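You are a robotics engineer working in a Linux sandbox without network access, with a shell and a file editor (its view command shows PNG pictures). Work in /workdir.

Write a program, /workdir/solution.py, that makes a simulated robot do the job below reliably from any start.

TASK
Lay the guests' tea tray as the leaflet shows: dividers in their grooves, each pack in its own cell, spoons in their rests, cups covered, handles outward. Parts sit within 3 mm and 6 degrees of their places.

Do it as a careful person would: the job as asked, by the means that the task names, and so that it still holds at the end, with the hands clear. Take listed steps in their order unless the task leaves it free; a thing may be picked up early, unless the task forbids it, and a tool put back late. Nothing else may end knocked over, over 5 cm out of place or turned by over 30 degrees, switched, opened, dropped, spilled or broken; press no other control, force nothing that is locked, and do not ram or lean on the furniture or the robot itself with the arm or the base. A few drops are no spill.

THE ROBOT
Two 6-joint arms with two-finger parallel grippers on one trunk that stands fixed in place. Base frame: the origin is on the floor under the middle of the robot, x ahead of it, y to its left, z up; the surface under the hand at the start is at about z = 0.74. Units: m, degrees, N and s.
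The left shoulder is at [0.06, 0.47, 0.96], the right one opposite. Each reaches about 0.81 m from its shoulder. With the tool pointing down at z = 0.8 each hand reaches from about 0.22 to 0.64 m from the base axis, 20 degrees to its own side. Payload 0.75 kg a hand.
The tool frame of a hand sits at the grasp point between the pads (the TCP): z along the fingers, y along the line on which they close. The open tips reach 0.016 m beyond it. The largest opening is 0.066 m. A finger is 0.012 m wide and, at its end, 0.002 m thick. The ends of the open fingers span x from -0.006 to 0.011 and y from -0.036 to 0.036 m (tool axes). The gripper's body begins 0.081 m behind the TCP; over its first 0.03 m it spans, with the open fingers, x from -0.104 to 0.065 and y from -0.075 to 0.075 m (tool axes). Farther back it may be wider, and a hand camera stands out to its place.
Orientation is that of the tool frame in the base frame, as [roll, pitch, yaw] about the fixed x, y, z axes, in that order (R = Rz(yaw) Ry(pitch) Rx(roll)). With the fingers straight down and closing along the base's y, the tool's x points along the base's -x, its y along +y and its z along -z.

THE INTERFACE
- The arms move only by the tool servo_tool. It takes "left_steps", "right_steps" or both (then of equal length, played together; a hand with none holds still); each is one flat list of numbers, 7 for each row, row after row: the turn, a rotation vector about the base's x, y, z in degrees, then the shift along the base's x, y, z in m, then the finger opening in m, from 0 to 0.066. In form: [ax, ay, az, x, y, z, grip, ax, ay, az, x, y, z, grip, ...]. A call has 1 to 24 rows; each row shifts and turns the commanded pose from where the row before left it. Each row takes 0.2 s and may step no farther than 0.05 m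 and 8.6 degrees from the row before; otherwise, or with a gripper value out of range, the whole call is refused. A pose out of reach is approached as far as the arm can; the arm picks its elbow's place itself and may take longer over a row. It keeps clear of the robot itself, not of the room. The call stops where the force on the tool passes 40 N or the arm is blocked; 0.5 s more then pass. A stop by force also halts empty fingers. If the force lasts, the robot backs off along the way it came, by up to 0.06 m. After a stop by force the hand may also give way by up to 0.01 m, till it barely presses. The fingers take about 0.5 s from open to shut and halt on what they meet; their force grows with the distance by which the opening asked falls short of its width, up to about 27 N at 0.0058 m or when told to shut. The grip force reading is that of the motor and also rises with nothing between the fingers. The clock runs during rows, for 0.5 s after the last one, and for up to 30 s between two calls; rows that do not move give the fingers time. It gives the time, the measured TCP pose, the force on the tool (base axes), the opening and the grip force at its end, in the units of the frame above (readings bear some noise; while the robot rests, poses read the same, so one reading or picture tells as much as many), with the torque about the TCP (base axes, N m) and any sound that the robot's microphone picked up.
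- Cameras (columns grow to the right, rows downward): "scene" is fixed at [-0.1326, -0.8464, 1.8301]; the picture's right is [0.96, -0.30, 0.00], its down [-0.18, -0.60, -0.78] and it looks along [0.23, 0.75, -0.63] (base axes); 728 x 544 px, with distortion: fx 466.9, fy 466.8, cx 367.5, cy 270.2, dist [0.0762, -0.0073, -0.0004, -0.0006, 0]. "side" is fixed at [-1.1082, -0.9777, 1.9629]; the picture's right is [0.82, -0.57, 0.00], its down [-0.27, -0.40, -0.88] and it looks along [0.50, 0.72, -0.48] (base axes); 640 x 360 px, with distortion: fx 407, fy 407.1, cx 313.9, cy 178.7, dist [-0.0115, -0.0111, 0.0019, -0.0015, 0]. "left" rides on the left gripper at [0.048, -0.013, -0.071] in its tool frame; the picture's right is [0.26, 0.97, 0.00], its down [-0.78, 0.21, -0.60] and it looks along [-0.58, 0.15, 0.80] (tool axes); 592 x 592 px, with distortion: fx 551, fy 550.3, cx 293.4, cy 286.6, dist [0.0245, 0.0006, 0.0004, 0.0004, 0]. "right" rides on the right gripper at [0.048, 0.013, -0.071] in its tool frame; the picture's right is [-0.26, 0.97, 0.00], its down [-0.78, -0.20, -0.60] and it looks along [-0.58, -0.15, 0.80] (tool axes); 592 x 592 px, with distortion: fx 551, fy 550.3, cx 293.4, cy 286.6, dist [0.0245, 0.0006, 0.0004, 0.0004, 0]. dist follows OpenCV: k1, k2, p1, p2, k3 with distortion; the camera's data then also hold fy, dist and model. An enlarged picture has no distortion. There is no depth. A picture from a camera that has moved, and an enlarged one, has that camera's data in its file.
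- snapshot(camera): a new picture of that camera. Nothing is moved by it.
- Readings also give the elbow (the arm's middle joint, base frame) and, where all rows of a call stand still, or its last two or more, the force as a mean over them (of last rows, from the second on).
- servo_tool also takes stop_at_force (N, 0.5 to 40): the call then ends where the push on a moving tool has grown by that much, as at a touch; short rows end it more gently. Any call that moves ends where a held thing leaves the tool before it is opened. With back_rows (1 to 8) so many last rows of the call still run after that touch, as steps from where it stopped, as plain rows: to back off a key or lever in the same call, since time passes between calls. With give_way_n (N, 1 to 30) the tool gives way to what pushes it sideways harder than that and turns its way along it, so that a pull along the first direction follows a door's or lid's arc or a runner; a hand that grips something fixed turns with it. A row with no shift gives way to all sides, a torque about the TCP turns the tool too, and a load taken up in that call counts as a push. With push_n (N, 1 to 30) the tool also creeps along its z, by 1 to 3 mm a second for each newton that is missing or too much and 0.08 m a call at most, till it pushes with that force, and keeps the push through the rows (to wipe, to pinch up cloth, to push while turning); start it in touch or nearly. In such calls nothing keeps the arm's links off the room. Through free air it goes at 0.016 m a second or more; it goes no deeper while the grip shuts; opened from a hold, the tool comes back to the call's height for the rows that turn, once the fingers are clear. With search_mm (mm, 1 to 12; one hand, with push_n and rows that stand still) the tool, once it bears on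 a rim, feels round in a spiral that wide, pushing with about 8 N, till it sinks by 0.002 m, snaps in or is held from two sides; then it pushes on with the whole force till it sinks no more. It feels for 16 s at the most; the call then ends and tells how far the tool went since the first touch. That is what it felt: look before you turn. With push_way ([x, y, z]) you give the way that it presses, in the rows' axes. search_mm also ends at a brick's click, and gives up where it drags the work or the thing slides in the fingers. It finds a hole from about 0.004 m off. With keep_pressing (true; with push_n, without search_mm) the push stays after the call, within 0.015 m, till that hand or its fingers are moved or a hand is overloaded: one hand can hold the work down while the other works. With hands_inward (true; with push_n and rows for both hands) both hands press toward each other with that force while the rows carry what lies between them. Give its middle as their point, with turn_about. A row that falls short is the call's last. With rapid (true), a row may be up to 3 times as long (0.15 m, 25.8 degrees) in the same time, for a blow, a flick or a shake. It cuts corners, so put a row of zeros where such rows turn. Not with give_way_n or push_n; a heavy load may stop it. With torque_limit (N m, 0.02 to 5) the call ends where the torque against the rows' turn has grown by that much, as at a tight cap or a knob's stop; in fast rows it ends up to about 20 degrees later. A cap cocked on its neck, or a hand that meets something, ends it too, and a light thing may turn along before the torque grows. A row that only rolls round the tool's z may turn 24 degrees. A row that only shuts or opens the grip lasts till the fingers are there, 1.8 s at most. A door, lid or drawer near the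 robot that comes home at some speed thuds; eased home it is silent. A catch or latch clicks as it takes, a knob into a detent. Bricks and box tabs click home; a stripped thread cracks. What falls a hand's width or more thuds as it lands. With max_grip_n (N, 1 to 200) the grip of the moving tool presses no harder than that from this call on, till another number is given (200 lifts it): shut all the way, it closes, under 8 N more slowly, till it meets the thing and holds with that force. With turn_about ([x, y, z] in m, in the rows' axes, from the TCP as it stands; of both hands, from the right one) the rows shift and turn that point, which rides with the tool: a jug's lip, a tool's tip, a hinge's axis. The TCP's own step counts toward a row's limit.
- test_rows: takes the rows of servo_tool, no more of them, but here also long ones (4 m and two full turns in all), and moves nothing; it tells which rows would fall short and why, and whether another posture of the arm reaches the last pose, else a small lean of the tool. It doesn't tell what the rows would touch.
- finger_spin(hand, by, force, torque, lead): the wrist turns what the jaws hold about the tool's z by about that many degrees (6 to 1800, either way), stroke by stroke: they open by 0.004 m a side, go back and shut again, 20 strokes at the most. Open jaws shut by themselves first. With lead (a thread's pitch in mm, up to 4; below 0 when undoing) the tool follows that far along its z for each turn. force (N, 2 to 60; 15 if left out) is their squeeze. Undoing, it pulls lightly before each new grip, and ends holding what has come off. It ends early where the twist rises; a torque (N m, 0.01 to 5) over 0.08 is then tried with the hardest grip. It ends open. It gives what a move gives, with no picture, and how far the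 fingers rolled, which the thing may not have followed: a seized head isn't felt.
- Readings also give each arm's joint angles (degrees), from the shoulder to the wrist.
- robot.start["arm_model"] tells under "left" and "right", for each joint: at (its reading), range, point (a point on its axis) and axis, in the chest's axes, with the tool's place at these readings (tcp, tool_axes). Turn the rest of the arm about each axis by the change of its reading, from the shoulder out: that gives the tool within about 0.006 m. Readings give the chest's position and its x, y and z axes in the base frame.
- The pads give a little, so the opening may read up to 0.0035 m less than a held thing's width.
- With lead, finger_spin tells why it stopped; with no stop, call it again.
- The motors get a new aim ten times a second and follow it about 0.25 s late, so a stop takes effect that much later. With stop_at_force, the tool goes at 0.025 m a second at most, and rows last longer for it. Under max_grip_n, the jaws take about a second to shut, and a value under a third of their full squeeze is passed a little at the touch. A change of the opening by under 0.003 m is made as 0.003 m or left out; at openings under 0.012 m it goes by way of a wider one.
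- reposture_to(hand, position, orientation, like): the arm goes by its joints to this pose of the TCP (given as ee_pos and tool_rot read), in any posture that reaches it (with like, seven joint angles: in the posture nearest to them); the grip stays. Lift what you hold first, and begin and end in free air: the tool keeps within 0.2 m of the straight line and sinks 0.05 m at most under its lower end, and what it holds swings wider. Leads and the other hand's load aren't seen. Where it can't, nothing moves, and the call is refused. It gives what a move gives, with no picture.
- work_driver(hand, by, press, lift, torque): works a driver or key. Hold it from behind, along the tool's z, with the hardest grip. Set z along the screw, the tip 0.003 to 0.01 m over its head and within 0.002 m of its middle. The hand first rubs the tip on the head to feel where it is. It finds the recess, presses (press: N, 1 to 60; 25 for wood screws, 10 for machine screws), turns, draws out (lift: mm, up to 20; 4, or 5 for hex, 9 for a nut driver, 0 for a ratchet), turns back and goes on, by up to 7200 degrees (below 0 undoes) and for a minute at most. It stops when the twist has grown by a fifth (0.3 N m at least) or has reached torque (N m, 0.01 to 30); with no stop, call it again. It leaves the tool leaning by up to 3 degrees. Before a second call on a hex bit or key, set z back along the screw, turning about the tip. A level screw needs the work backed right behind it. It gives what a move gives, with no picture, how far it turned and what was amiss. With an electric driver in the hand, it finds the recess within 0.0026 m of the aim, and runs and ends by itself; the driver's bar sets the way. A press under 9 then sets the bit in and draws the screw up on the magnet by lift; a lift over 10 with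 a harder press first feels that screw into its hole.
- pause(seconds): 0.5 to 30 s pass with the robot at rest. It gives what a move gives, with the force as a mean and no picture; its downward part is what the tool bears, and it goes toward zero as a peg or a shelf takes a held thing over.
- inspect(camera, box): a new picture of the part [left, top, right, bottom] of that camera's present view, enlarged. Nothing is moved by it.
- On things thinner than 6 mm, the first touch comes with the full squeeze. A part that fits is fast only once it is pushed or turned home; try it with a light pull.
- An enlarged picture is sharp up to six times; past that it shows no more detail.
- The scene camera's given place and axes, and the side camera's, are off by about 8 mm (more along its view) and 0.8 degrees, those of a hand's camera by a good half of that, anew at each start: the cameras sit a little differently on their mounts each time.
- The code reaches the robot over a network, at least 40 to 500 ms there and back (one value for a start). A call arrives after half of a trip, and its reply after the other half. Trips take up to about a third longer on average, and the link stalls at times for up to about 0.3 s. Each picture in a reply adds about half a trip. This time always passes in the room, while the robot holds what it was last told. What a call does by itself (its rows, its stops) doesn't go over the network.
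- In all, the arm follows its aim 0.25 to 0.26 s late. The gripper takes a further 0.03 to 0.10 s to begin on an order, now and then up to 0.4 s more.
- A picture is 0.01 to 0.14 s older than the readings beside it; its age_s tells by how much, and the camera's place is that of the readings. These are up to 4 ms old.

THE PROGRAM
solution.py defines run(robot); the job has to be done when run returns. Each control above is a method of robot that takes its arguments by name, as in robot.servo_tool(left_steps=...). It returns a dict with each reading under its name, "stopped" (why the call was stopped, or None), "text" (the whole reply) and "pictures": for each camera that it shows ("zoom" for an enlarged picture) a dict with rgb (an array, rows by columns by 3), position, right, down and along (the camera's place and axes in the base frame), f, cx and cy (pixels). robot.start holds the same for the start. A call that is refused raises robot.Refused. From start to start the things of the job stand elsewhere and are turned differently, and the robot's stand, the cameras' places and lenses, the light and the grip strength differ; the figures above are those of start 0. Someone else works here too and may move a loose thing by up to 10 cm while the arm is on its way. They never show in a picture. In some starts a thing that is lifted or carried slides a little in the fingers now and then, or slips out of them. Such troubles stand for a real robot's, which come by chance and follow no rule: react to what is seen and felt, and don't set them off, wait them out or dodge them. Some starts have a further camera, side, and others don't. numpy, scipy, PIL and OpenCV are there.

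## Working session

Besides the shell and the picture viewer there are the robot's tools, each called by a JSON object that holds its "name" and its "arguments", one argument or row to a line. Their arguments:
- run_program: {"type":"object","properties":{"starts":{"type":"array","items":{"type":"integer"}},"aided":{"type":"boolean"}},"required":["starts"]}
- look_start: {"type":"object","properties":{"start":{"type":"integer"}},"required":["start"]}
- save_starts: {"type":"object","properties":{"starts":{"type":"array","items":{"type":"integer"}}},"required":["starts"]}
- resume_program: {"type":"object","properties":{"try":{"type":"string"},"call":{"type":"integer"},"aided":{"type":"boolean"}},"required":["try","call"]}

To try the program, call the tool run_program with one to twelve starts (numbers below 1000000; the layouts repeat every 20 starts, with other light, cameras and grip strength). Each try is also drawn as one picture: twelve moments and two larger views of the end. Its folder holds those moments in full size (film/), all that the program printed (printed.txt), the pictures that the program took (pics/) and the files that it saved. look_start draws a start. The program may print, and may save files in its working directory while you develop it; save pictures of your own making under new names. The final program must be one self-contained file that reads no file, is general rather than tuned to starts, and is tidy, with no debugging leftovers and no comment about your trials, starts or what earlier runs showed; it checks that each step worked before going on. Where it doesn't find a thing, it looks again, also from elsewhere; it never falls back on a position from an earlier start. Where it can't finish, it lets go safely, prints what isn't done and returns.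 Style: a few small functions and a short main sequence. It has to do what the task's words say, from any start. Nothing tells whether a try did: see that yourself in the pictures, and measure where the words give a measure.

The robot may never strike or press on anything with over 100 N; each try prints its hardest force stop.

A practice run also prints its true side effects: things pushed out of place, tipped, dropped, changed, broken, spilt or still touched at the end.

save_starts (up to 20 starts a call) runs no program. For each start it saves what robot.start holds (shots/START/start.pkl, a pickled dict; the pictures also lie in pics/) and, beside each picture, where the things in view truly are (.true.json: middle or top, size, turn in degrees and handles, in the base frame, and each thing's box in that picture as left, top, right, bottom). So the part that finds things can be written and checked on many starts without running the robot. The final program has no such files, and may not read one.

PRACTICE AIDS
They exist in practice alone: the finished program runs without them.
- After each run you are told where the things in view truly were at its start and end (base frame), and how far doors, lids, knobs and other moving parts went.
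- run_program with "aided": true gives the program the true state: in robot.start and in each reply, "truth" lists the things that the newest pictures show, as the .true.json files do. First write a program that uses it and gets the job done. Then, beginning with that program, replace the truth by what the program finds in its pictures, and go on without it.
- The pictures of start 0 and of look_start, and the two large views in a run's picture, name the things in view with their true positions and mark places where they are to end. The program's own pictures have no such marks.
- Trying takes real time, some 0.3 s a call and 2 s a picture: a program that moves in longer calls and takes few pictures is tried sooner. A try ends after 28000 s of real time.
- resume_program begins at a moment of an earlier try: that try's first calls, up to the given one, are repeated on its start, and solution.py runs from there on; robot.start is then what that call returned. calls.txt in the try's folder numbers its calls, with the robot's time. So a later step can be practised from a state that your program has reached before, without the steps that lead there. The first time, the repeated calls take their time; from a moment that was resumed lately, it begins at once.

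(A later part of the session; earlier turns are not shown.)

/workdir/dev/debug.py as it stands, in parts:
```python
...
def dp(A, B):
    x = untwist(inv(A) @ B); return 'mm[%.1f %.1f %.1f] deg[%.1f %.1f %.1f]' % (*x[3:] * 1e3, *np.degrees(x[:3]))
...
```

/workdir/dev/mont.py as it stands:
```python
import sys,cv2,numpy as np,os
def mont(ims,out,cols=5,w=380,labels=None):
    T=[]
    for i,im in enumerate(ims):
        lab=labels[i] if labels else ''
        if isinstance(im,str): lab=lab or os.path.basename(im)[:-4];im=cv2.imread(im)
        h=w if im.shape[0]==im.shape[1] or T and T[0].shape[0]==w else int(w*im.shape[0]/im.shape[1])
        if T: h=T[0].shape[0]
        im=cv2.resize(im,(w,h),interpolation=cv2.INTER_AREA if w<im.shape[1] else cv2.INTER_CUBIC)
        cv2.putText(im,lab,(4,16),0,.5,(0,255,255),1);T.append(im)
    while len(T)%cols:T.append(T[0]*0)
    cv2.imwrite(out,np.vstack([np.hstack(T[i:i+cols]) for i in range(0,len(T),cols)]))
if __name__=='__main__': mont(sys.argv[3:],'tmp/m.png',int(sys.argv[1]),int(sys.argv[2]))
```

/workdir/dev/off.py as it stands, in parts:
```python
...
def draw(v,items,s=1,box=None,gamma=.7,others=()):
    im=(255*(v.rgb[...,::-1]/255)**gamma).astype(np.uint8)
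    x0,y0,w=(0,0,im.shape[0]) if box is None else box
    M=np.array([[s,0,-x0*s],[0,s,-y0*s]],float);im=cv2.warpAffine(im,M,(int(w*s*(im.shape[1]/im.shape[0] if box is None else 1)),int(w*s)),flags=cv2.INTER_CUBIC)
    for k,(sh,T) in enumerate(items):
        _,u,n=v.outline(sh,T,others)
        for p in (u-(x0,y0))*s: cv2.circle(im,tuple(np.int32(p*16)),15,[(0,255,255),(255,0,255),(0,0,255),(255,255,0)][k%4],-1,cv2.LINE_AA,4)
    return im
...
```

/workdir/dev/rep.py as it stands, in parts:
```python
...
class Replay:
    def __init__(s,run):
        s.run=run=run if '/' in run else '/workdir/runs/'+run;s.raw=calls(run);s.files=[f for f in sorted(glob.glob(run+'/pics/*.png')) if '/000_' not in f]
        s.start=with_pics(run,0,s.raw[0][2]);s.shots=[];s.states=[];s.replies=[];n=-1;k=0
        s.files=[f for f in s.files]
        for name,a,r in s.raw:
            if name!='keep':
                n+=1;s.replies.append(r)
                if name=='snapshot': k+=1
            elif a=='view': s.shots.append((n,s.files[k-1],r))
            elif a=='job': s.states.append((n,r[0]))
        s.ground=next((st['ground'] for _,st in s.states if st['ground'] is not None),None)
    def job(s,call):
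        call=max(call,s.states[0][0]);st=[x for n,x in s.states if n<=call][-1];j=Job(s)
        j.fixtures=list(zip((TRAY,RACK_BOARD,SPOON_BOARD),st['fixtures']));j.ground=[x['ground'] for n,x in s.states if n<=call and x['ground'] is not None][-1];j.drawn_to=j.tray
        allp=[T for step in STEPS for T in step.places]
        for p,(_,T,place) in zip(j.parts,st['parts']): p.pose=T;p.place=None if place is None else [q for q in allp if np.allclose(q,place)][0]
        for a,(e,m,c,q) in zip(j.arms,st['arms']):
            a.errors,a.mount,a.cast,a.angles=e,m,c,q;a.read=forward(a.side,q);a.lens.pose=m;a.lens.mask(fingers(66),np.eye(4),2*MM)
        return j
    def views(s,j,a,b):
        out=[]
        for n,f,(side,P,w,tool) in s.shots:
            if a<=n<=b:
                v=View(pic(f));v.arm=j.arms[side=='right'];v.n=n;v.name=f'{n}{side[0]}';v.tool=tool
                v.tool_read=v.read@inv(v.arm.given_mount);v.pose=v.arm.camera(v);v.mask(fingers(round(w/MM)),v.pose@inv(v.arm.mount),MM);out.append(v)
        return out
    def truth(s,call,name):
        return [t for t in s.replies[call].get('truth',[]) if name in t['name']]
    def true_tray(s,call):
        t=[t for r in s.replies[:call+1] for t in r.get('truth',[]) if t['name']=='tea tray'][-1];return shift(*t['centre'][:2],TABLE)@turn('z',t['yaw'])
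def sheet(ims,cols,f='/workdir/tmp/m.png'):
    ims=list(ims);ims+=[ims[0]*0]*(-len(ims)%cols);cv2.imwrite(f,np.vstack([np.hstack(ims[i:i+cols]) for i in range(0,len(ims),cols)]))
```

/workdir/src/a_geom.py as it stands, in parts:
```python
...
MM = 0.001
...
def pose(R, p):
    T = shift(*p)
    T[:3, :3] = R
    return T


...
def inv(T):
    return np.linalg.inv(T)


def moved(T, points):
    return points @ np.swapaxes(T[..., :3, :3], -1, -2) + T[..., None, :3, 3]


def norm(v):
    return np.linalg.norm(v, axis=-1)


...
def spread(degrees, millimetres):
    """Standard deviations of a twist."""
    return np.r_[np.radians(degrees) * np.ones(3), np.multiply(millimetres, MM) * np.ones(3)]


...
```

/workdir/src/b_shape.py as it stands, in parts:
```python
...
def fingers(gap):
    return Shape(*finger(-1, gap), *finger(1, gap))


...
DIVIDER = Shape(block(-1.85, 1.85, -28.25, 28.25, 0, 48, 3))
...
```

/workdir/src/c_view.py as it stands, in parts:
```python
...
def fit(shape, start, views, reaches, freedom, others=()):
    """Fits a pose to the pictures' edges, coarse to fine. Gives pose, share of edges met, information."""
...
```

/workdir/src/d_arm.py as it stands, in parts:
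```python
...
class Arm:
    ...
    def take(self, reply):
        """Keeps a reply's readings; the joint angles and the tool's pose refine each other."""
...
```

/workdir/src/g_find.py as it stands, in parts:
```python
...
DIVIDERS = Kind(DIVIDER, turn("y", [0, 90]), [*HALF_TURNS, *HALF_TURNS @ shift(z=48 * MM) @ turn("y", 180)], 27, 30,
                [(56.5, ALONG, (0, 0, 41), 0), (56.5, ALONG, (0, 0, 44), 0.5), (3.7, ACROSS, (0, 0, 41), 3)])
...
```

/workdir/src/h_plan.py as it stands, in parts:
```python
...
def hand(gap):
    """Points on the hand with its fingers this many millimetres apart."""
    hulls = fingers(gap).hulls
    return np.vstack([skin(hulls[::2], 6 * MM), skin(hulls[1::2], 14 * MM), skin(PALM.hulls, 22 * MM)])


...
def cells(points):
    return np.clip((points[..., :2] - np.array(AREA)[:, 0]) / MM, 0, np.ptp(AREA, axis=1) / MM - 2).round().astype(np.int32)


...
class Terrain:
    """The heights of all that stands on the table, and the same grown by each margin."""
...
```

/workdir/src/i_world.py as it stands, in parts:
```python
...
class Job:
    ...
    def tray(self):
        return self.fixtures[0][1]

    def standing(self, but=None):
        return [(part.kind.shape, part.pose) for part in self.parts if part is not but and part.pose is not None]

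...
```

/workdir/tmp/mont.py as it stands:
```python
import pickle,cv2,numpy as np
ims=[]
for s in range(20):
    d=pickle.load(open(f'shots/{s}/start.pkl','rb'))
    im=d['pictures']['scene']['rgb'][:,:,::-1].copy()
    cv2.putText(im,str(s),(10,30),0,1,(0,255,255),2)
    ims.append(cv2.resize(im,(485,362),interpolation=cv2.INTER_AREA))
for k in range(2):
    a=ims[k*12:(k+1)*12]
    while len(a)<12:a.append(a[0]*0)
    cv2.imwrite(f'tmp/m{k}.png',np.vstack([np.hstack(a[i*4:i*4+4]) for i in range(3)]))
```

View /workdir/tmp/m.png

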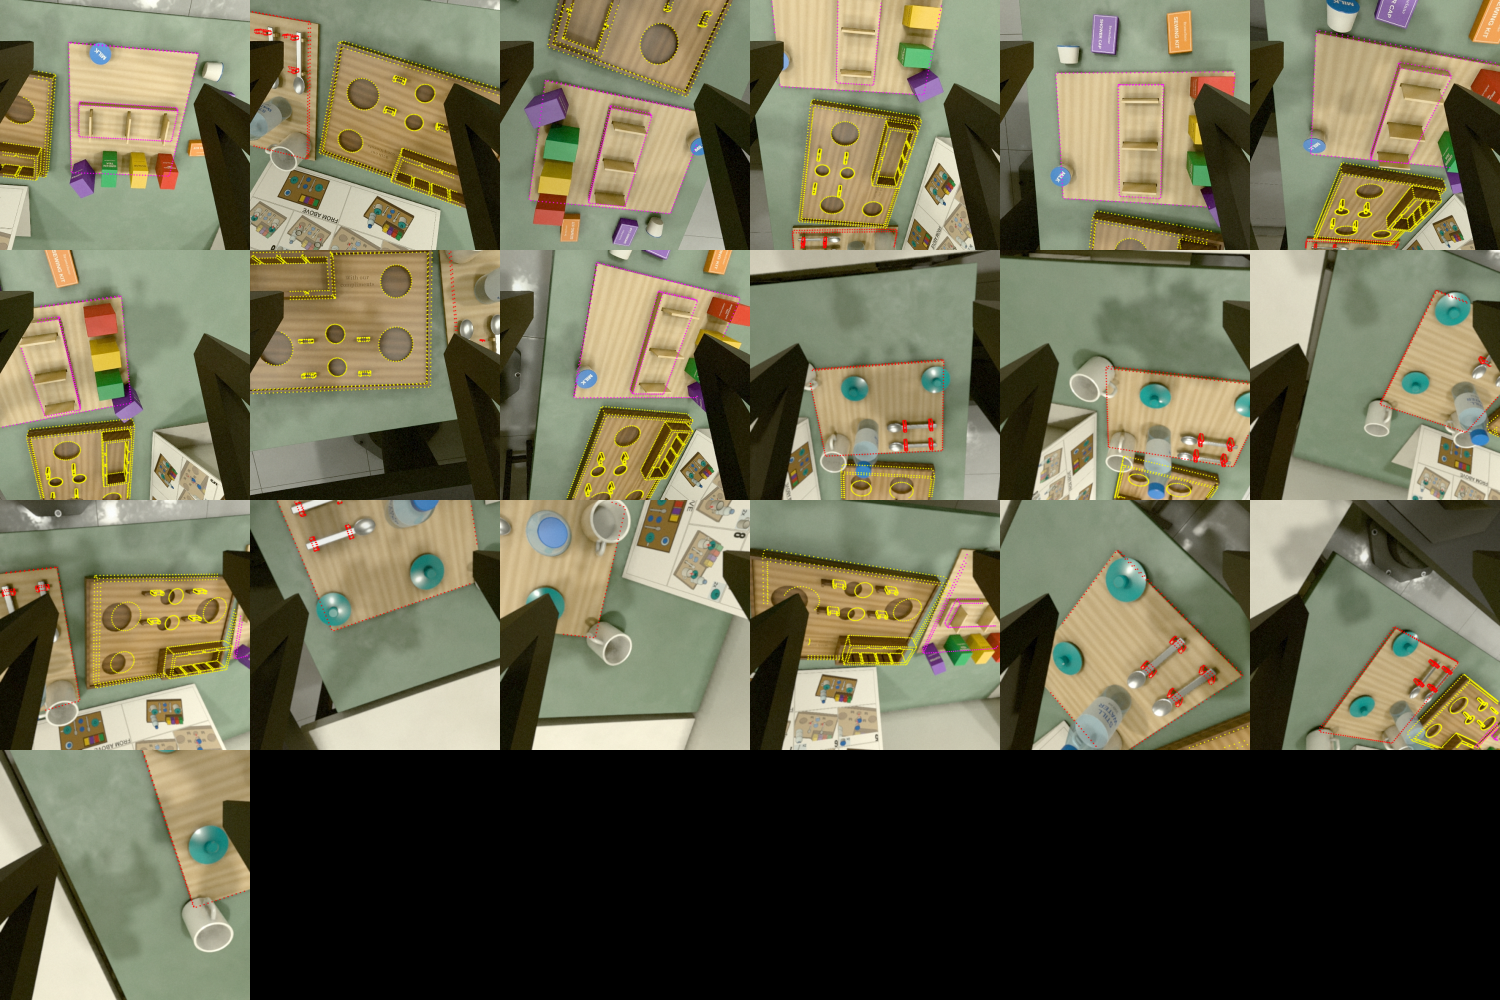

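```bash
cd /workdir && sp(){ awk '/CARRY spoon/{p=1} /CARRY cup/{p=0} p' runs/024_start$1/notes.txt | grep -vE '#[0-9]+    (trim|enter|lower)' | cut -c5-110; }; sp 1; echo; sp 8 | tail -17
```

```text
 #545 CARRY spoon right 3.37 [ 0.38 -0.14] 2.64 [0.33 0.12] 12.00 lean [ 8.23 14.39] 9 
 #549   confirm spoon 0.61 81 mm[-0.8 0.2 1.1] deg[0.4 -0.1 -0.3]
 #551   confirm spoon 0.57 88 mm[0.0 -0.1 -0.1] deg[0.2 -0.5 -0.1]
 #553   gripped 8.90 mm[-0.0 -0.3 -0.4] deg[0.1 -0.2 0.2]
 #555   held 0.64 1 mm[-0.2 -0.0 0.2] deg[0.1 -0.2 0.0]
 #555   tray 0.33 14 mm[0.4 -0.1 0.0] deg[0.0 0.0 0.0]
 #557   held 0.59 1 mm[0.0 0.1 -0.0] deg[-0.1 -0.2 -0.1]
 #557   tray 0.38 20 mm[-0.2 -0.2 0.0] deg[0.0 0.0 -0.0]
 #572   held 0.61 1 mm[0.1 0.1 0.0] deg[0.1 -0.2 -0.3]
 #572   tray 0.31 17 mm[0.1 0.1 0.0] deg[0.0 0.0 0.0]
 #581   held 0.62 1 mm[0.0 0.1 0.1] deg[0.3 -0.2 -0.1]
 #581   tray 0.38 21 mm[-0.1 -0.2 0.0] deg[0.0 -0.0 0.0]
 #594   held 0.62 1 mm[-0.0 -0.1 -0.1] deg[0.1 -0.1 0.1]
 #594   tray 0.35 12 mm[0.3 0.0 0.0] deg[0.0 0.0 0.0]
 #608   lowered spoon 4 mm[-0.0 -2.4 0.6] deg[0.2 -1.2 -0.3]
 #611   tray 0.61 89 mm[-0.3 0.3 0.0] deg[0.0 0.0 -0.0]
 #611   confirm spoon 0.67 74 mm[0.3 -0.7 -0.1] deg[-0.9 0.2 0.6]
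 #611   off spoon [ 0.32 -0.74 -0.12] 1.07
 #611 CARRY spoon right 1.49 [ 0.38 -0.2 ] 2.42 [0.33 0.02] 0.00 lean [7.78 8.  ] 9 
 #613   confirm spoon 0.65 74 mm[-1.1 -0.1 1.1] deg[0.6 -0.0 -0.4]
 #615   confirm spoon 0.60 88 mm[-0.2 0.2 -0.6] deg[0.5 -0.5 -0.2]
 #617   gripped 8.90 mm[-0.1 -0.5 -0.0] deg[0.1 0.1 0.0]
 #619   held 0.56 1 mm[-0.2 0.1 0.3] deg[0.1 -0.2 -0.3]
 #619   tray 0.40 21 mm[-0.6 0.5 0.0] deg[0.0 -0.0 -0.0]
 #621   held 0.57 1 mm[0.0 0.1 -0.0] deg[-0.1 -0.1 -0.0]
 #621   tray 0.41 20 mm[-0.1 -0.2 -0.0] deg[-0.0 0.0 -0.0]
 #636   held 0.57 1 mm[-0.0 -0.1 0.1] deg[0.0 -0.1 0.1]
 #636   tray 0.45 21 mm[-0.2 0.7 0.0] deg[0.0 -0.0 0.0]
 #651   held 0.57 1 mm[-0.0 -0.1 0.1] deg[-0.0 -0.1 -0.0]
 #651   tray 0.41 18 mm[0.1 -0.0 0.0] deg[0.0 -0.0 -0.0]
 #664   lowered spoon 3 mm[0.2 -0.3 2.4] deg[-0.2 -0.9 -0.2]
 #667   tray 0.59 74 mm[0.4 -0.6 0.0] deg[0.0 -0.0 -0.1]
 #667   confirm spoon 0.71 78 mm[-0.3 1.2 0.1] deg[0.6 0.1 -0.3]
 #667   off spoon [-0.27  1.16  0.14] 0.72

 #568   tray 0.18 9 mm[-0.0 -0.1 0.0] deg[0.0 -0.0 0.0]
 #570   lowered spoon 1 mm[0.1 -0.1 2.0] deg[-0.0 -0.5 -0.2]
 #573   tray 0.67 117 mm[-0.1 -0.1 0.0] deg[-0.0 0.0 -0.0]
 #573   confirm spoon 0.69 63 mm[0.5 0.2 -0.0] deg[-0.3 0.1 1.0]
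 #573   off spoon [ 0.5   0.16 -0.03] 1.02
 #573 CARRY spoon right 1.34 [ 0.37 -0.25] 1.29 [ 0.35 -0.03] 0.00 lean [7.85 8.  ] 9 
 #575   confirm spoon 0.68 77 mm[-0.3 0.1 0.2] deg[0.5 -0.1 -0.0]
 #577   confirm spoon 0.61 91 mm[-0.1 -0.9 1.6] deg[-0.1 -0.1 0.6]
 #579   gripped 9.00 mm[0.6 0.5 -0.9] deg[-0.0 0.1 -0.4]
 #581   held 0.52 10 mm[0.6 0.8 -5.9] deg[0.0 -0.1 -0.1]
 #581   tray 0.34 12 mm[0.2 0.3 0.0] deg[0.0 -0.0 0.0]
 #583   held 0.52 1 mm[0.1 -0.0 -0.0] deg[0.0 -0.1 -0.1]
 #583   tray 0.31 12 mm[0.1 0.2 0.0] deg[0.0 -0.0 0.0]
 #589   lowered spoon 1 mm[0.2 -0.0 1.7] deg[-0.3 -0.5 0.2]
 #592   tray 0.70 122 mm[-0.3 -0.4 0.0] deg[-0.0 -0.0 0.0]
 #592   confirm spoon 0.71 83 mm[-0.9 2.0 0.0] deg[0.4 -0.1 0.1]
 #592   off spoon [-0.95  1.99  0.02] 0.38
```

```bash
cd /workdir && grep -E "TROUBLE|REVIEW|SHORT|located|CARRY" runs/024_start7/notes.txt | tail -n +18 | sed 's/; the commanded pose is now the measured one//; s/stopped in row//' | cut -c1-135 | head -42
```

```text
 140 #63 CARRY divider left 6.19 [0.5  0.31] 0.81 [0.34 0.01] 0.00 lean [0.81 0.  ] 56.50 
 172 #80 TROUBLE divider it does not stand where it was put
 172 #80 REVIEW [0.34 0.01]
 192 #90  located divider 0.75 [314.59 -33.61 762.49] 90.06
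 192 #90 CARRY divider left 6.51 [0.49 0.24] 0.51 [0.35 0.07] 0.00 lean [0.51 0.  ] 56.50 
 219 #104 TROUBLE in put  16 (left hand): the held thing left the tool 0.00 [345.24  69.39 829.55]
 222 #106 TROUBLE divider  16 (left hand): the held thing left the tool
 222 #106 REVIEW [0.35 0.07]
 235 #114  located divider 0.65 [357.82  67.77 744.57] 92.28
 235 #114 CARRY divider left 7.61 [0.5  0.39] 0.63 [ 0.37 -0.07] 0.00 lean [15.42 16.  ] 56.50 
 269 #130 SHORT ['left hand out of reach, approached as far as the arm can: row 21 (row 21: joint 2 at its end (1 is at the shoulder); 
 275 #137 TROUBLE divider it does not stand where it was put
 275 #137 REVIEW [ 0.37 -0.07]
 294 #147  located divider 0.62 [377.1  -70.42 760.37] 0.15
 294 #147 CARRY divider right 1.90 [ 0.38 -0.07] 0.15 [ 0.56 -0.14] 0.00 lean [16.13 16.  ] 56.50 
 326 #171 CARRY divider left 12.99 [ 0.31 -0.03] 89.99 [0.34 0.01] 0.00 lean [33.99 56.  ] 56.50 press
 350 #188 TROUBLE divider  1 (left hand): the force on the tool passed its limit at 40 N (the readings are from after the stop)
 350 #188 REVIEW [0.34 0.01]
 371 #198 REVIEW [0.37 0.06]
 392 #208  located divider 0.46 [252.87  10.59 755.5 ] 88.67
 392 #208 CARRY divider left 14.08 [0.36 0.07] 89.40 [ 0.36 -0.07] 0.00 lean [33.4 56. ] 56.50 press
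 412 #217 TROUBLE divider  1 (left hand): the force on the tool passed its limit at 40 N (the readings are from after the stop)
 412 #217 REVIEW [0.38 0.11]
 425 #225 CARRY divider left 16.07 [0.36 0.07] 89.65 [ 0.36 -0.07] 0.00 lean [33.65 56.  ] 56.50 press
 442 #237 TROUBLE divider  1 (left hand): the force on the tool passed its limit at 40 N (the readings are from after the stop)
 442 #237 REVIEW [0.38 0.11]
 456 #245 CARRY divider right 19.29 [0.36 0.07] 88.99 [ 0.38 -0.33] 90.00 lean [23.03 22.  ] 56.50 press
 498 #270 CARRY divider right 9.17 [ 0.38 -0.33] 90.18 [ 0.52 -0.14] 0.00 lean [42.18 48.  ] 56.50 press
 613 #388 TROUBLE in put it does not go in 55.90 [ 497.91 -141.45  842.33]
 630 #398 TROUBLE divider it does not go in
 630 #398 REVIEW [ 0.52 -0.14]
 645 #406 CARRY divider right 15.15 [ 0.37 -0.33] 90.18 [ 0.52 -0.14] 0.00 lean [34.18 56.  ] 56.50 press
 768 #525 CARRY divider left inf [0.25 0.01] 89.03 [ 0.37 -0.01] 180.00 lean [86.98  4.  ] 56.50 
 768 #525 REVIEW [0.25 0.01]
 785 #534 REVIEW [0.37 0.06]
 806 #544  located divider 0.39 [466.99 190.49 743.75] 5.61
 806 #544 CARRY divider left 5.93 [0.47 0.19] 5.61 [0.34 0.01] 0.00 lean [5.61 0.  ] 56.50 
 814 #547 TROUBLE divider it is not where it was
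 814 #547 REVIEW [0.47 0.19]
 829 #556 REVIEW [0.37 0.29]
 845 #564  located divider 0.48 [250.89 196.84 739.12] 8.60
 845 #564 CARRY divider left 6.13 [0.25 0.2 ] 8.60 [0.34 0.01] 0.00 lean [1.96 8.  ] 56.50 
```

```bash
cd /workdir && awk '/#63 CARRY/{p=1} /#90 CARRY/{p=0} p' runs/024_start7/notes.txt | cut -c5-130 | head -16; awk '/#114 CARRY/{p=1} /#147 CARRY/{p=0} p' runs/024_start7/notes.txt | cut -c5-230 | sed -n 7,16p;  awk '/#171 CARRY/{p=1} /#198 REV/{p=0} p' runs/024_start7/notes.txt | cut -c5-150 | head -9; cat > tmp/q.py <<'EOF'
import sys;sys.path.insert(0,'dev')
from rep import *
R=Replay('024_start7');j=R.job(63)
for c in list(range(73,81))+list(range(181,189)):
    r=R.replies[c];print(c,[x for x in R.raw if x[0]!='keep'][c][0][:5],r.get('left_ee_pos'),r.get('left_ft_force'),r.get('left_width'),[(t['centre'],t['tilt']) for t in r.get('truth',[]) if t['name']=='divider' and t['centre'][1]<.1])
vs=R.views(j,70,80)+R.views(j,171,186)
sheet([cv2.resize(draw(v,j.fixtures[:1]),(300,300),interpolation=cv2.INTER_AREA) for v in vs],5);print([v.name for v in vs])
EOF
python3 tmp/q.py
```

```text
 #63 CARRY divider left 6.19 [0.5  0.31] 0.81 [0.34 0.01] 0.00 lean [0.81 0.  ] 56.50 
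 #68   confirm divider 0.68 58 mm[0.3 -0.1 -1.0] deg[-0.7 -0.1 -0.3]
 #69    trim 0 [ 0.19 -0.35 -0.26] [-0.1  -1.1  -0.26]
 #70   confirm divider 0.60 60 mm[0.1 0.0 0.2] deg[-0.2 -0.1 0.0]
 #71    trim 0 [ 0.01 -0.4   0.45] [-0.1  -1.2  -0.14]
 #72   gripped 55.90 mm[-0.0 0.4 -1.0] deg[-0.2 -0.0 -0.0]
 #74   held 0.46 1 mm[1.4 0.1 0.6] deg[-0.0 -0.7 -0.0]
 #76   held 0.44 10 mm[-0.0 0.0 0.3] deg[-0.1 -0.2 0.0]
 #77    lower -3.00 mm[-1.6 0.6 -0.4] deg[0.0 0.0 0.2] [-2.2  4.7  7.6]
 #77   lowered to -0.43 try 1 mm[-1.6 0.6 -0.4] deg[0.0 0.0 0.2]
 #80   tray 0.73 360 mm[0.2 0.2 -0.0] deg[0.0 -0.0 0.1]
 #80   confirm divider 0.16 88 mm[2.7 0.1 0.0] deg[-0.0 -0.0 0.1]
 #80 TROUBLE divider it does not stand where it was put
 #80 REVIEW [0.34 0.01]
 #90  fixture 0 [np.float64(0.69), np.float64(0.69)] mm[-0.3 -0.1 0.2] deg[-0.0 -0.0 -0.1]
 #90  located divider 0.75 [314.59 -33.61 762.49] 90.06
 #130 SHORT ['left hand out of reach, approached as far as the arm can: row 21 (row 21: joint 2 at its end (1 is at the shoulder); short by 0.004 m and 0.0 degrees)']
 #131   held 0.48 1 mm[-0.5 0.2 0.4] deg[-0.2 0.3 0.4]
 #133   held 0.57 1 mm[0.1 2.3 0.0] deg[-0.4 -0.2 -0.1]
 #134    lower -3.00 mm[1.9 -5.5 -1.3] deg[-0.7 1.2 0.6] [-5.4  9.6 11.3]
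 #134   lowered to -1.26 try 1 mm[1.9 -5.5 -1.3] deg[-0.7 1.2 0.6]
 #137   tray 0.72 315 mm[1.9 0.7 0.1] deg[-0.0 0.0 -0.0]
 #137   confirm divider 0.28 38 mm[1.2 -0.0 0.0] deg[-0.0 0.2 0.5]
 #137 TROUBLE divider it does not stand where it was put
 #137 REVIEW [ 0.37 -0.07]
 #147  fixture 0 [np.float64(0.67), np.float64(0.67)] mm[-2.0 0.0 0.2] deg[-0.0 -0.0 -0.1]
 #171 CARRY divider left 12.99 [ 0.31 -0.03] 89.99 [0.34 0.01] 0.00 lean [33.99 56.  ] 56.50 press
 #175   confirm divider 0.59 63 mm[0.7 1.9 -1.5] deg[0.1 -0.1 -0.3]
 #180    trim 3 [ 1.85 -3.    0.76] [ 0.   -1.4  -0.58]
 #181   confirm divider 0.64 70 mm[-0.4 -0.1 -1.4] deg[-0.1 0.5 -0.0]
 #186    trim 3 [3.29 2.24 2.59] [ 0.56 -0.42  0.1 ]
 #188 TROUBLE divider stopped in row 1 (left hand): the force on the tool passed its limit at 40 N (the readings are from after the stop); the com
 #188 REVIEW [0.34 0.01]
 #198  fixture 0 [np.float64(0.66), np.float64(0.66)] mm[-0.1 0.1 0.2] deg[-0.0 -0.0 -0.0]
 #198   confirm divider 0.03 384 mm[0.3 -0.1 -0.3] deg[0.0 0.0 -0.1]
73 servo [0.3331, 0.0063, 0.8191] [0.4, -0.9, 1.4] 0.0559 [([0.334, 0.008, 0.803], 0)]
74 snaps None None None [([0.334, 0.008, 0.803], 0)]
75 servo [0.3337, 0.0085, 0.8037] [1.0, -0.7, 1.7] 0.0559 [([0.335, 0.011, 0.788], 1)]
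76 snaps None None None [([0.335, 0.011, 0.788], 1)]
77 servo [0.3342, 0.0076, 0.7996] [-2.2, 4.7, 7.6] 0.0559 [([0.335, 0.01, 0.784], 1)]
78 servo [0.3342, 0.0073, 0.7997] [-0.5, 1.1, 0.3] 0.0659 [([0.322, -0.014, 0.762], 90)]
79 servo [0.3333, 0.0075, 0.8656] [0.3, 0.6, -2.3] 0.0659 [([0.322, -0.014, 0.762], 90)]
80 snaps None None None [([0.322, -0.014, 0.762], 90)]
181 snaps None None None [([0.553, -0.137, 0.784], 0), ([0.322, -0.014, 0.762], 90), ([0.363, 0.088, 0.742], 90)]
182 servo [0.3348, 0.0048, 0.7741] [-2.9, 5.3, 5.4] 0.0659 [([0.553, -0.137, 0.784], 0), ([0.322, -0.014, 0.762], 90), ([0.363, 0.088, 0.742], 90)]
183 servo [0.3351, 0.0049, 0.7735] [3.8, -0.4, 12.3] 0.0656 [([0.553, -0.137, 0.784], 0), ([0.322, -0.014, 0.762], 90), ([0.363, 0.088, 0.742], 90)]
184 servo [0.335, 0.0054, 0.7732] [6.0, -4.4, 12.0] 0.0653 [([0.553, -0.137, 0.784], 0), ([0.322, -0.014, 0.762], 90), ([0.363, 0.088, 0.742], 90)]
185 servo [0.3349, 0.0057, 0.7729] [5.0, -4.6, 12.5] 0.0651 [([0.553, -0.137, 0.784], 0), ([0.322, -0.014, 0.762], 90), ([0.363, 0.088, 0.742], 90)]
186 servo [0.3347, 0.006, 0.7729] [6.8, -5.1, 11.9] 0.0651 [([0.553, -0.137, 0.784], 0), ([0.322, -0.014, 0.762], 90), ([0.363, 0.088, 0.742], 90)]
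187 servo [0.3349, 0.0059, 0.7728] [2.9, 0.2, 15.5] 0.0656 [([0.553, -0.137, 0.784], 0), ([0.322, -0.014, 0.762], 90), ([0.363, 0.088, 0.742], 90)]
188 servo [0.3339, 0.0057, 0.7729] [0.5, -1.4, -0.3] 0.0656 [([0.553, -0.137, 0.784], 0), ([0.324, -0.016, 0.762], 90), ([0.363, 0.088, 0.742], 90)]
['70l', '74l', '76l', '80l', '171r', '175l', '181l']
```

View /workdir/tmp/m.png

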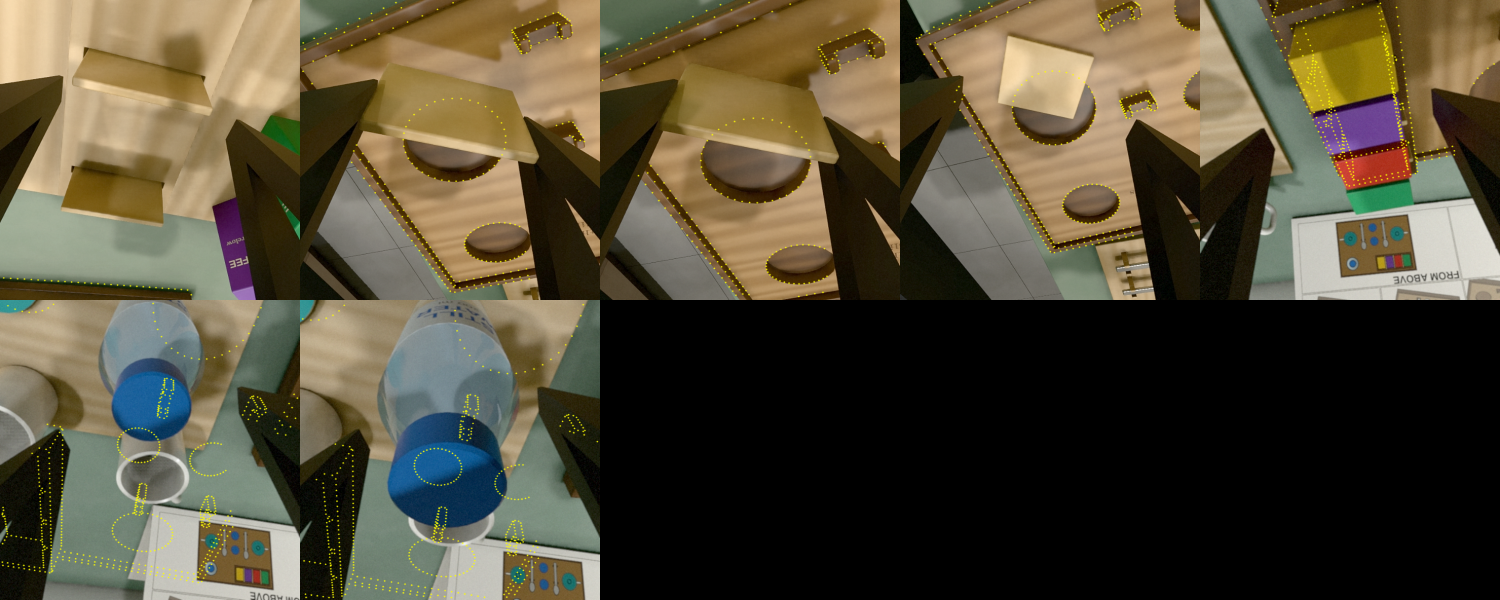

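```bash
cd /workdir && sed -i "s|s.files=\[f for f in sorted(glob.glob(run+'/pics/\*.png')) if|s.files=[f for f in sorted(glob.glob(run+'/pics/*.png'),key=lambda f:int(os.path.basename(f).split('_')[0])) if|" dev/rep.py && cat > tmp/q.py <<'EOF'
import sys;sys.path.insert(0,'dev')
from rep import *
R=Replay('024_start7');j=R.job(171);C=[x for x in R.raw if x[0]!='keep']
print(C[188][1],C[188][2]['text'][:420])
for rng in (range(181,189),range(212,218),range(232,238),range(251,258)):
  for c in rng:
    r=R.replies[c];s='left' if c<245 else 'right'
    if s+'_ee_pos' in r:
        a=j.arms[s=='right'];a.take(r);tips=moved(a.tool,np.array([(x,y,15) for x in(-.3,9.5) for y in(-33,33)])*MM)
        print(c,a.angles.round(1),r[s+'_ft_force'],r[s+'_width'],(tips[:,2]*1e3).round(1))
vs=R.views(j,175,186)+R.views(j,208,217)
sheet([cv2.resize(draw(v,j.fixtures[:1]),(300,300),interpolation=cv2.INTER_AREA) for v in vs],5);print([v.name for v in vs])
EOF
python3 tmp/q.py
```

```text
{'left_steps': [0.0, 0.0, 0.0, 0.0, 0.0, 0.0, 0.0], 'max_grip_n': 27} time_s: 349.8
left_ee_pos: [0.3339, 0.0057, 0.7729]
left_tool_rot: [-179.1, -35.1, -120.9]
left_ft_force: [0.5, -1.4, -0.3]
left_mean force: [1.47, 0.9, 16.75]
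left_ft_torque: [-0.03, 0.01, -0.01]
left_width: 0.0656
left_grip_force: 0.9
left_joint angles: [47.8, 46.2, 0.0, 82.7, 46.4, 49.0, 76.4]
left_elbow: [0.2331, 0.2791, 1.1248]
right_ee_pos: [0.2444, -0.4548, 1.0777]
right_tool_rot: [-177.6, -1.9, -177.8]
right_
182 [48.  46.2 82.1 45.  49.3 74.8] [-2.9, 5.3, 5.4] 0.0659 [770.7 769.1 776.3 774.7]
183 [47.9 46.2 82.3 45.4 49.1 75.8] [3.8, -0.4, 12.3] 0.0656 [769.7 768.9 775.3 774.5]
184 [47.8 46.2 82.6 46.2 49.  75.9] [6.0, -4.4, 12.0] 0.0653 [769.1 768.9 774.8 774.6]
185 [47.7 46.2 82.7 46.3 48.8 76.3] [5.0, -4.6, 12.5] 0.0651 [768.6 768.8 774.3 774.5]
186 [47.8 46.1 82.8 46.1 48.8 76.7] [6.8, -5.1, 11.9] 0.0651 [768.5 768.8 774.2 774.5]
187 [47.8 46.2 82.7 46.1 48.9 76.8] [2.9, 0.2, 15.5] 0.0656 [768.4 768.7 774.1 774.4]
188 [47.8 46.2 82.7 46.4 49.  76.4] [0.5, -1.4, -0.3] 0.0656 [768.5 768.9 774.2 774.6]
212 [34.3 37.7 99.6 46.9 47.  63.8] [-2.9, 2.5, 1.6] 0.0659 [767.2 766.9 772.5 772.3]
214 [35.7 40.9 98.3 50.  45.3 62.5] [-8.3, 14.1, 23.0] 0.0659 [748.5 748.7 754.  754.2]
215 [35.6 41.1 98.2 50.4 45.4 62.4] [-11.3, 18.8, 26.8] 0.0659 [748.2 748.5 753.7 754. ]
216 [35.5 41.2 98.  50.3 45.7 62.4] [-11.5, 18.3, 28.5] 0.0662 [748.  748.5 753.5 754. ]
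217 [35.5 41.5 97.6 50.3 46.  62.8] [1.2, -1.2, 0.9] 0.0659 [748.  748.8 753.6 754.3]
232 [35.4 41.  98.6 51.4 45.  61.3] [-11.2, 17.0, 24.7] 0.0659 [748.9 748.7 754.5 754.2]
233 [35.4 41.1 98.5 51.4 45.  61.5] [-10.7, 17.4, 25.8] 0.0659 [748.8 748.6 754.4 754.2]
234 [35.4 41.2 98.1 51.4 45.1 61.7] [-10.0, 16.6, 24.7] 0.0659 [748.8 748.7 754.4 754.2]
235 [35.4 41.2 98.1 51.5 45.1 61.5] [-6.5, 14.6, 23.7] 0.0659 [748.9 748.6 754.5 754.2]
236 [35.4 41.2 98.1 51.5 45.1 61.6] [-8.1, 12.9, 25.6] 0.0659 [748.9 748.6 754.4 754.2]
237 [35.5 41.4 98.1 51.9 45.3 61.9] [0.0, 0.2, 1.0] 0.0559 [748.4 748.7 754.  754.4]
251 [ 61.3  58.5  49.5   0.6  52.3 -10. ] [2.4, 5.7, -1.0] 0.0659 [771.6 771.  768.1 767.4]
252 [61.3 58.5 49.5  0.5 52.6 -9.9] [-0.3, -1.3, -1.6] 0.0659 [771.3 770.7 767.9 767.2]
254 [61.3 64.7 41.9  0.7 53.9 -9.8] [-5.2, -8.2, 2.2] 0.0659 [746.6 746.2 743.1 742.7]
255 [61.3 65.1 41.   0.8 54.2 -9.8] [-2.8, -4.4, 0.8] 0.0659 [746.7 746.4 743.2 742.9]
256 [61.3 65.1 41.4  0.9 53.9 -9.1] [2.6, 6.4, -2.4] 0.0659 [745.2 745.3 741.7 741.8]
257 [61.3 65.1 41.3  0.7 53.9 -9.3] [1.7, 1.8, -2.0] 0.0659 [745.7 745.5 742.2 742. ]
['175l', '181l', '208l', '211l', '213l']
```

View /workdir/tmp/m.png

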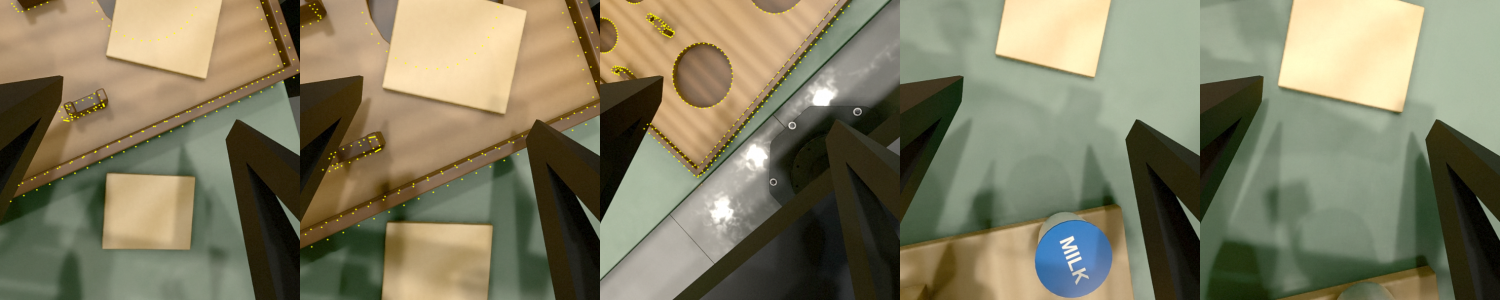

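```bash
cd /workdir && cat > tmp/q.py <<'EOF'
import sys;sys.path.insert(0,'dev')
from rep import *
R=Replay('024_start7');C=[x for x in R.raw if x[0]!='keep']
for c0,cs in ((171,(182,184,187)),(208,(212,214,215,216)),(225,(232,236))):
  j=R.job(c0);a=j.arms[0]
  for c in cs:
    r=R.replies[c];a.take(r);T=a.tool
    D=min([p.pose for p in j.parts if p.kind is DIVIDERS and p.pose is not None],key=lambda P:norm((P-T)[:3,3]))
    tips=moved(inv(D)@T,np.array([(4.5,y,15) for y in(-33,33)])*MM)*1e3
    ter=Terrain(j.ground,j.fixtures+j.standing());P=moved(T,hand(66));at=cells(P);gap=P[:,2]-ter.heights[at[:,0],at[:,1]];far=hand(66)[:,2]<-.03
    print(c,r['left_ft_force'],r['left_ft_torque'],'tool',T[:3,:3].T@r['left_ft_torque'],tips.round(1).tolist(),hand(66)[far][gap[far].argmin()]*1e3,gap[far].min().round(4))
print(R.truth(216,'milk'))
EOF
python3 tmp/q.py
```

```text
182 [-2.9, 5.3, 5.4] [0.08, 0.22, -0.13] tool [-0.263  0.042 -0.026] [[-11.0, -37.5, 34.6], [-8.9, 28.5, 34.4]] [-16.899 -37.7   -30.107] 0.0203
184 [6.0, -4.4, 12.0] [0.16, 0.48, -0.14] tool [-0.488  0.08  -0.177] [[-9.4, -37.7, 36.5], [-8.8, 28.3, 33.9]] [-16.899 -37.7   -30.107] 0.0181
187 [2.9, 0.2, 15.5] [0.16, 0.56, -0.1] tool [-0.524  0.109 -0.25 ] [[-8.7, -37.4, 37.3], [-8.6, 28.5, 33.9]] [-16.899 -37.7   -30.107] 0.0175
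212 [-2.9, 2.5, 1.6] [0.02, 0.11, -0.08] tool [-0.135  0.024  0.007] [[-28.6, -31.7, 52.3], [-28.5, 34.3, 52.6]] [-114.  -36.  -98.] 0.0359
214 [-8.3, 14.1, 23.0] [0.42, 0.82, -0.46] tool [-1.018 -0.087 -0.13 ] [[-10.2, -33.3, 38.8], [-10.5, 32.7, 38.3]] [-114.  -36.  -98.] 0.0148
215 [-11.3, 18.8, 26.8] [0.47, 0.88, -0.46] tool [-1.078 -0.118 -0.177] [[-9.8, -33.8, 38.8], [-10.3, 32.2, 38.0]] [-114.  -36.  -98.] 0.0137
216 [-11.5, 18.3, 28.5] [0.49, 0.98, -0.5] tool [-1.183 -0.097 -0.202] [[-9.7, -33.9, 38.5], [-10.3, 32.1, 37.9]] [-114.  -36.  -98.] 0.0133
232 [-11.2, 17.0, 24.7] [0.47, 0.85, -0.43] tool [-1.037 -0.129 -0.192] [[-8.1, -35.9, 40.6], [-8.3, 30.1, 39.4]] [-114.  -36.  -98.] 0.0134
236 [-8.1, 12.9, 25.6] [0.36, 0.89, -0.37] tool [-1.    -0.016 -0.243] [[-8.1, -37.9, 39.6], [-8.3, 28.1, 38.2]] [-114.  -36.  -98.] 0.0129
[{'name': 'milk portion', 'centre': [0.407, 0.397, 0.762], 'size': [0.037, 0.037, 0.027], 'yaw': -177.0, 'tilt': 0, 'foot_top_z': [0.748, 0.775]}, {'name': 'milk portion', 'centre': [0.381, 0.206, 0.762], 'size': [0.037, 0.037, 0.027], 'yaw': 100.0, 'tilt': 0, 'foot_top_z': [0.748, 0.775]}]
```

```bash
cd /workdir && cat > tmp/q.py <<'EOF'
import sys;sys.path.insert(0,'dev')
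from rep import *
R=Replay('024_start7');j=R.job(208);a=j.arms[0];W=j.tray@inv(R.true_tray(208))
for c in (211,213,214,215,216,217,231,232,233,236,237):
    t=[t for t in R.truth(c,'divider') if 0.05<t['centre'][1]<.12][0];print(c,moved(W,np.array([t['centre']]))[0]*1e3,t['yaw'],t['size'],end=' ')
    r=R.replies[c]
    if 'left_ee_pos' in r: a.take(r);print((inv(a.tool)@W@np.r_[t['centre'],1])[:3]*1e3,end='')
    print()
D=min([p.pose for p in j.parts if p.kind is DIVIDERS and p.pose is not None],key=lambda P:norm(P[:2,3]-(.36,.07)));print(moved(D,DIVIDERS.middle[None])*1e3)
vs=R.views(j,211,213);D2=fit(DIVIDER,D,vs,(5,3,2,1),spread(2,3))[0];print(dp(D,D2))
sheet([draw(v,[(DIVIDER,D2),(fingers(66),v.pose@inv(a.mount))]) for v in vs],2)
EOF
python3 tmp/q.py; awk '/#208 CARRY/{p=1} /#217 REV/{p=0} p' runs/024_start7/notes.txt | cut -c5-130
```

```text
211 [368.058  90.104 742.   ] 67.0 [0.004, 0.057, 0.048] 
213 [368.058  90.104 742.   ] 67.0 [0.004, 0.057, 0.048] 
214 [368.058  90.104 742.   ] 67.0 [0.004, 0.057, 0.048] [11.103 -0.785 30.647]
215 [368.058  90.104 742.   ] 67.0 [0.004, 0.057, 0.048] [11.064 -0.215 30.394]
216 [368.058  90.104 742.   ] 67.0 [0.004, 0.057, 0.048] [10.931 -0.151 30.234]
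217 [368.058  90.104 742.   ] 67.0 [0.004, 0.057, 0.048] [10.116  1.161 29.92 ]
231 [368.058  90.104 742.   ] 67.0 [0.004, 0.057, 0.048] [12.219 -0.465 31.865]
232 [368.058  90.104 742.   ] 67.0 [0.004, 0.057, 0.048] [11.276  1.212 31.249]
233 [368.058  90.104 742.   ] 67.0 [0.004, 0.057, 0.048] [11.065  1.813 30.993]
236 [368.058  90.104 742.   ] 67.0 [0.004, 0.057, 0.048] [10.302  3.264 30.545]
237 [369.05   88.099 742.   ] -105.0 [0.004, 0.057, 0.048] [ 9.917  0.533 30.194]
[[366.942  90.352 740.801]]
mm[-1.7  0.9 -1.8] deg[ 0.1  0.7 -0.1]
 #208 CARRY divider left 14.08 [0.36 0.07] 89.40 [ 0.36 -0.07] 0.00 lean [33.4 56. ] 56.50 press
 #211   confirm divider 0.50 63 mm[-1.0 1.0 -1.8] deg[0.2 -0.0 0.0]
 #212    trim 0 [ 0.27 -0.71 -0.28] [ 0.11 -1.2  -0.14]
 #213   confirm divider 0.69 68 mm[-0.4 -0.0 -1.6] deg[0.0 0.5 -0.0]
 #217 TROUBLE divider stopped in row 1 (left hand): the force on the tool passed its limit at 40 N (the readings are from afte
```

```bash
cd /workdir && cat > solution.py <<'EOF'
import numpy as np
def run(robot):
    p=robot.snapshot(camera='scene')['pictures']['scene']
    P=np.array([0.345,0.10,0.78])-p['position'];u=P@p['right']/(P@p['along'])*p['f']+p['cx'];v=P@p['down']/(P@p['along'])*p['f']+p['cy']
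    robot.inspect(camera='scene',box=[int(u-45),int(v-45),int(u+45),int(v+30)])
    robot.snapshot(camera='left')
    try:
        p=robot.snapshot(camera='side')['pictures']['side']
        P=np.array([0.345,0.10,0.78])-p['position'];u=P@p['right']/(P@p['along'])*p['f']+p['cx'];v=P@p['down']/(P@p['along'])*p['f']+p['cy']
        robot.inspect(camera='side',box=[int(u-30),int(v-30),int(u+30),int(v+20)])
    except Exception as e: print(e)
EOF
```

```text
(no output)
```

{"name": "resume_program", "arguments": {
  "try": "024_start7",
  "call": 216
}}

```text
start 7: the program ran to its end; ended at 413 s after 5 calls; force stops 1, the hardest at 40 N; side effects: tea divider on the floor; picture: runs/025_start7/film.png
truly, at the start (base frame, m): tea tray middle [0.466, -0.016, 0.765], turned -176.0 degrees; divider middle [0.495, 0.387, 0.772], turned -92.0 degrees; divider middle [0.492, 0.312, 0.772], turned -92.0 degrees; divider middle [0.49, 0.237, 0.772], turned -92.0 degrees; green tea pack middle [0.596, 0.276, 0.781], turned -92.0 degrees; breakfast tea pack middle [0.594, 0.407, 0.781], turned 173.0 degrees; coffee pack middle [0.593, 0.201, 0.781], turned -137.0 degrees; sugar pack middle [0.599, 0.34, 0.781], turned -92.0 degrees; tea cup middle [0.616, -0.279, 0.781], turned 42.0 degrees; cup cover middle [0.485, -0.42, 0.762], turned -90.0 degrees; milk portion middle [0.404, 0.397, 0.762], turned -177.0 degrees; coffee spoon middle [0.394, -0.26, 0.761], turned -90.0 degrees; tea cup middle [0.585, -0.421, 0.781], turned -103.0 degrees; cup cover middle [0.354, -0.462, 0.762], turned -137.0 degrees; milk portion middle [0.377, 0.206, 0.762], turned 100.0 degrees; coffee spoon middle [0.394, -0.315, 0.761], turned -90.0 degrees
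truly, at the end (base frame, m): tea tray middle [0.433, -0.071, 0.765], turned -175.0 degrees; divider middle [0.553, -0.137, 0.784], turned -175.0 degrees; divider middle [0.363, 0.088, 0.742], turned 67.0 degrees; green tea pack middle [0.6, 0.276, 0.781], turned -92.0 degrees; breakfast tea pack middle [0.598, 0.408, 0.781], turned 173.0 degrees; coffee pack middle [0.597, 0.201, 0.781], turned -137.0 degrees; sugar pack middle [0.602, 0.34, 0.781], turned -92.0 degrees; tea cup middle [0.616, -0.279, 0.781], turned 42.0 degrees; cup cover middle [0.485, -0.42, 0.762], turned -90.0 degrees; milk portion middle [0.407, 0.397, 0.762], turned -177.0 degrees; coffee spoon middle [0.394, -0.26, 0.761], turned -90.0 degrees; tea cup middle [0.585, -0.421, 0.781], turned -103.0 degrees; cup cover middle [0.354, -0.462, 0.762], turned -137.0 degrees; milk portion middle [0.381, 0.206, 0.762], turned 100.0 degrees; coffee spoon middle [0.394, -0.315, 0.761], turned -90.0 degrees; sealed water bottle middle [0.499, -0.31, 0.819], turned -90.0 degrees
```

```bash
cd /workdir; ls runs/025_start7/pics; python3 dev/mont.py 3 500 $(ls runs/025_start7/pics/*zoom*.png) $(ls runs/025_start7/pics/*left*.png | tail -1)
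```

```text
251_scene.json
251_scene.png
252_zoom.json
252_zoom.png
253_left.json
253_left.png
254_side.json
254_side.png
255_zoom.json
255_zoom.png
```

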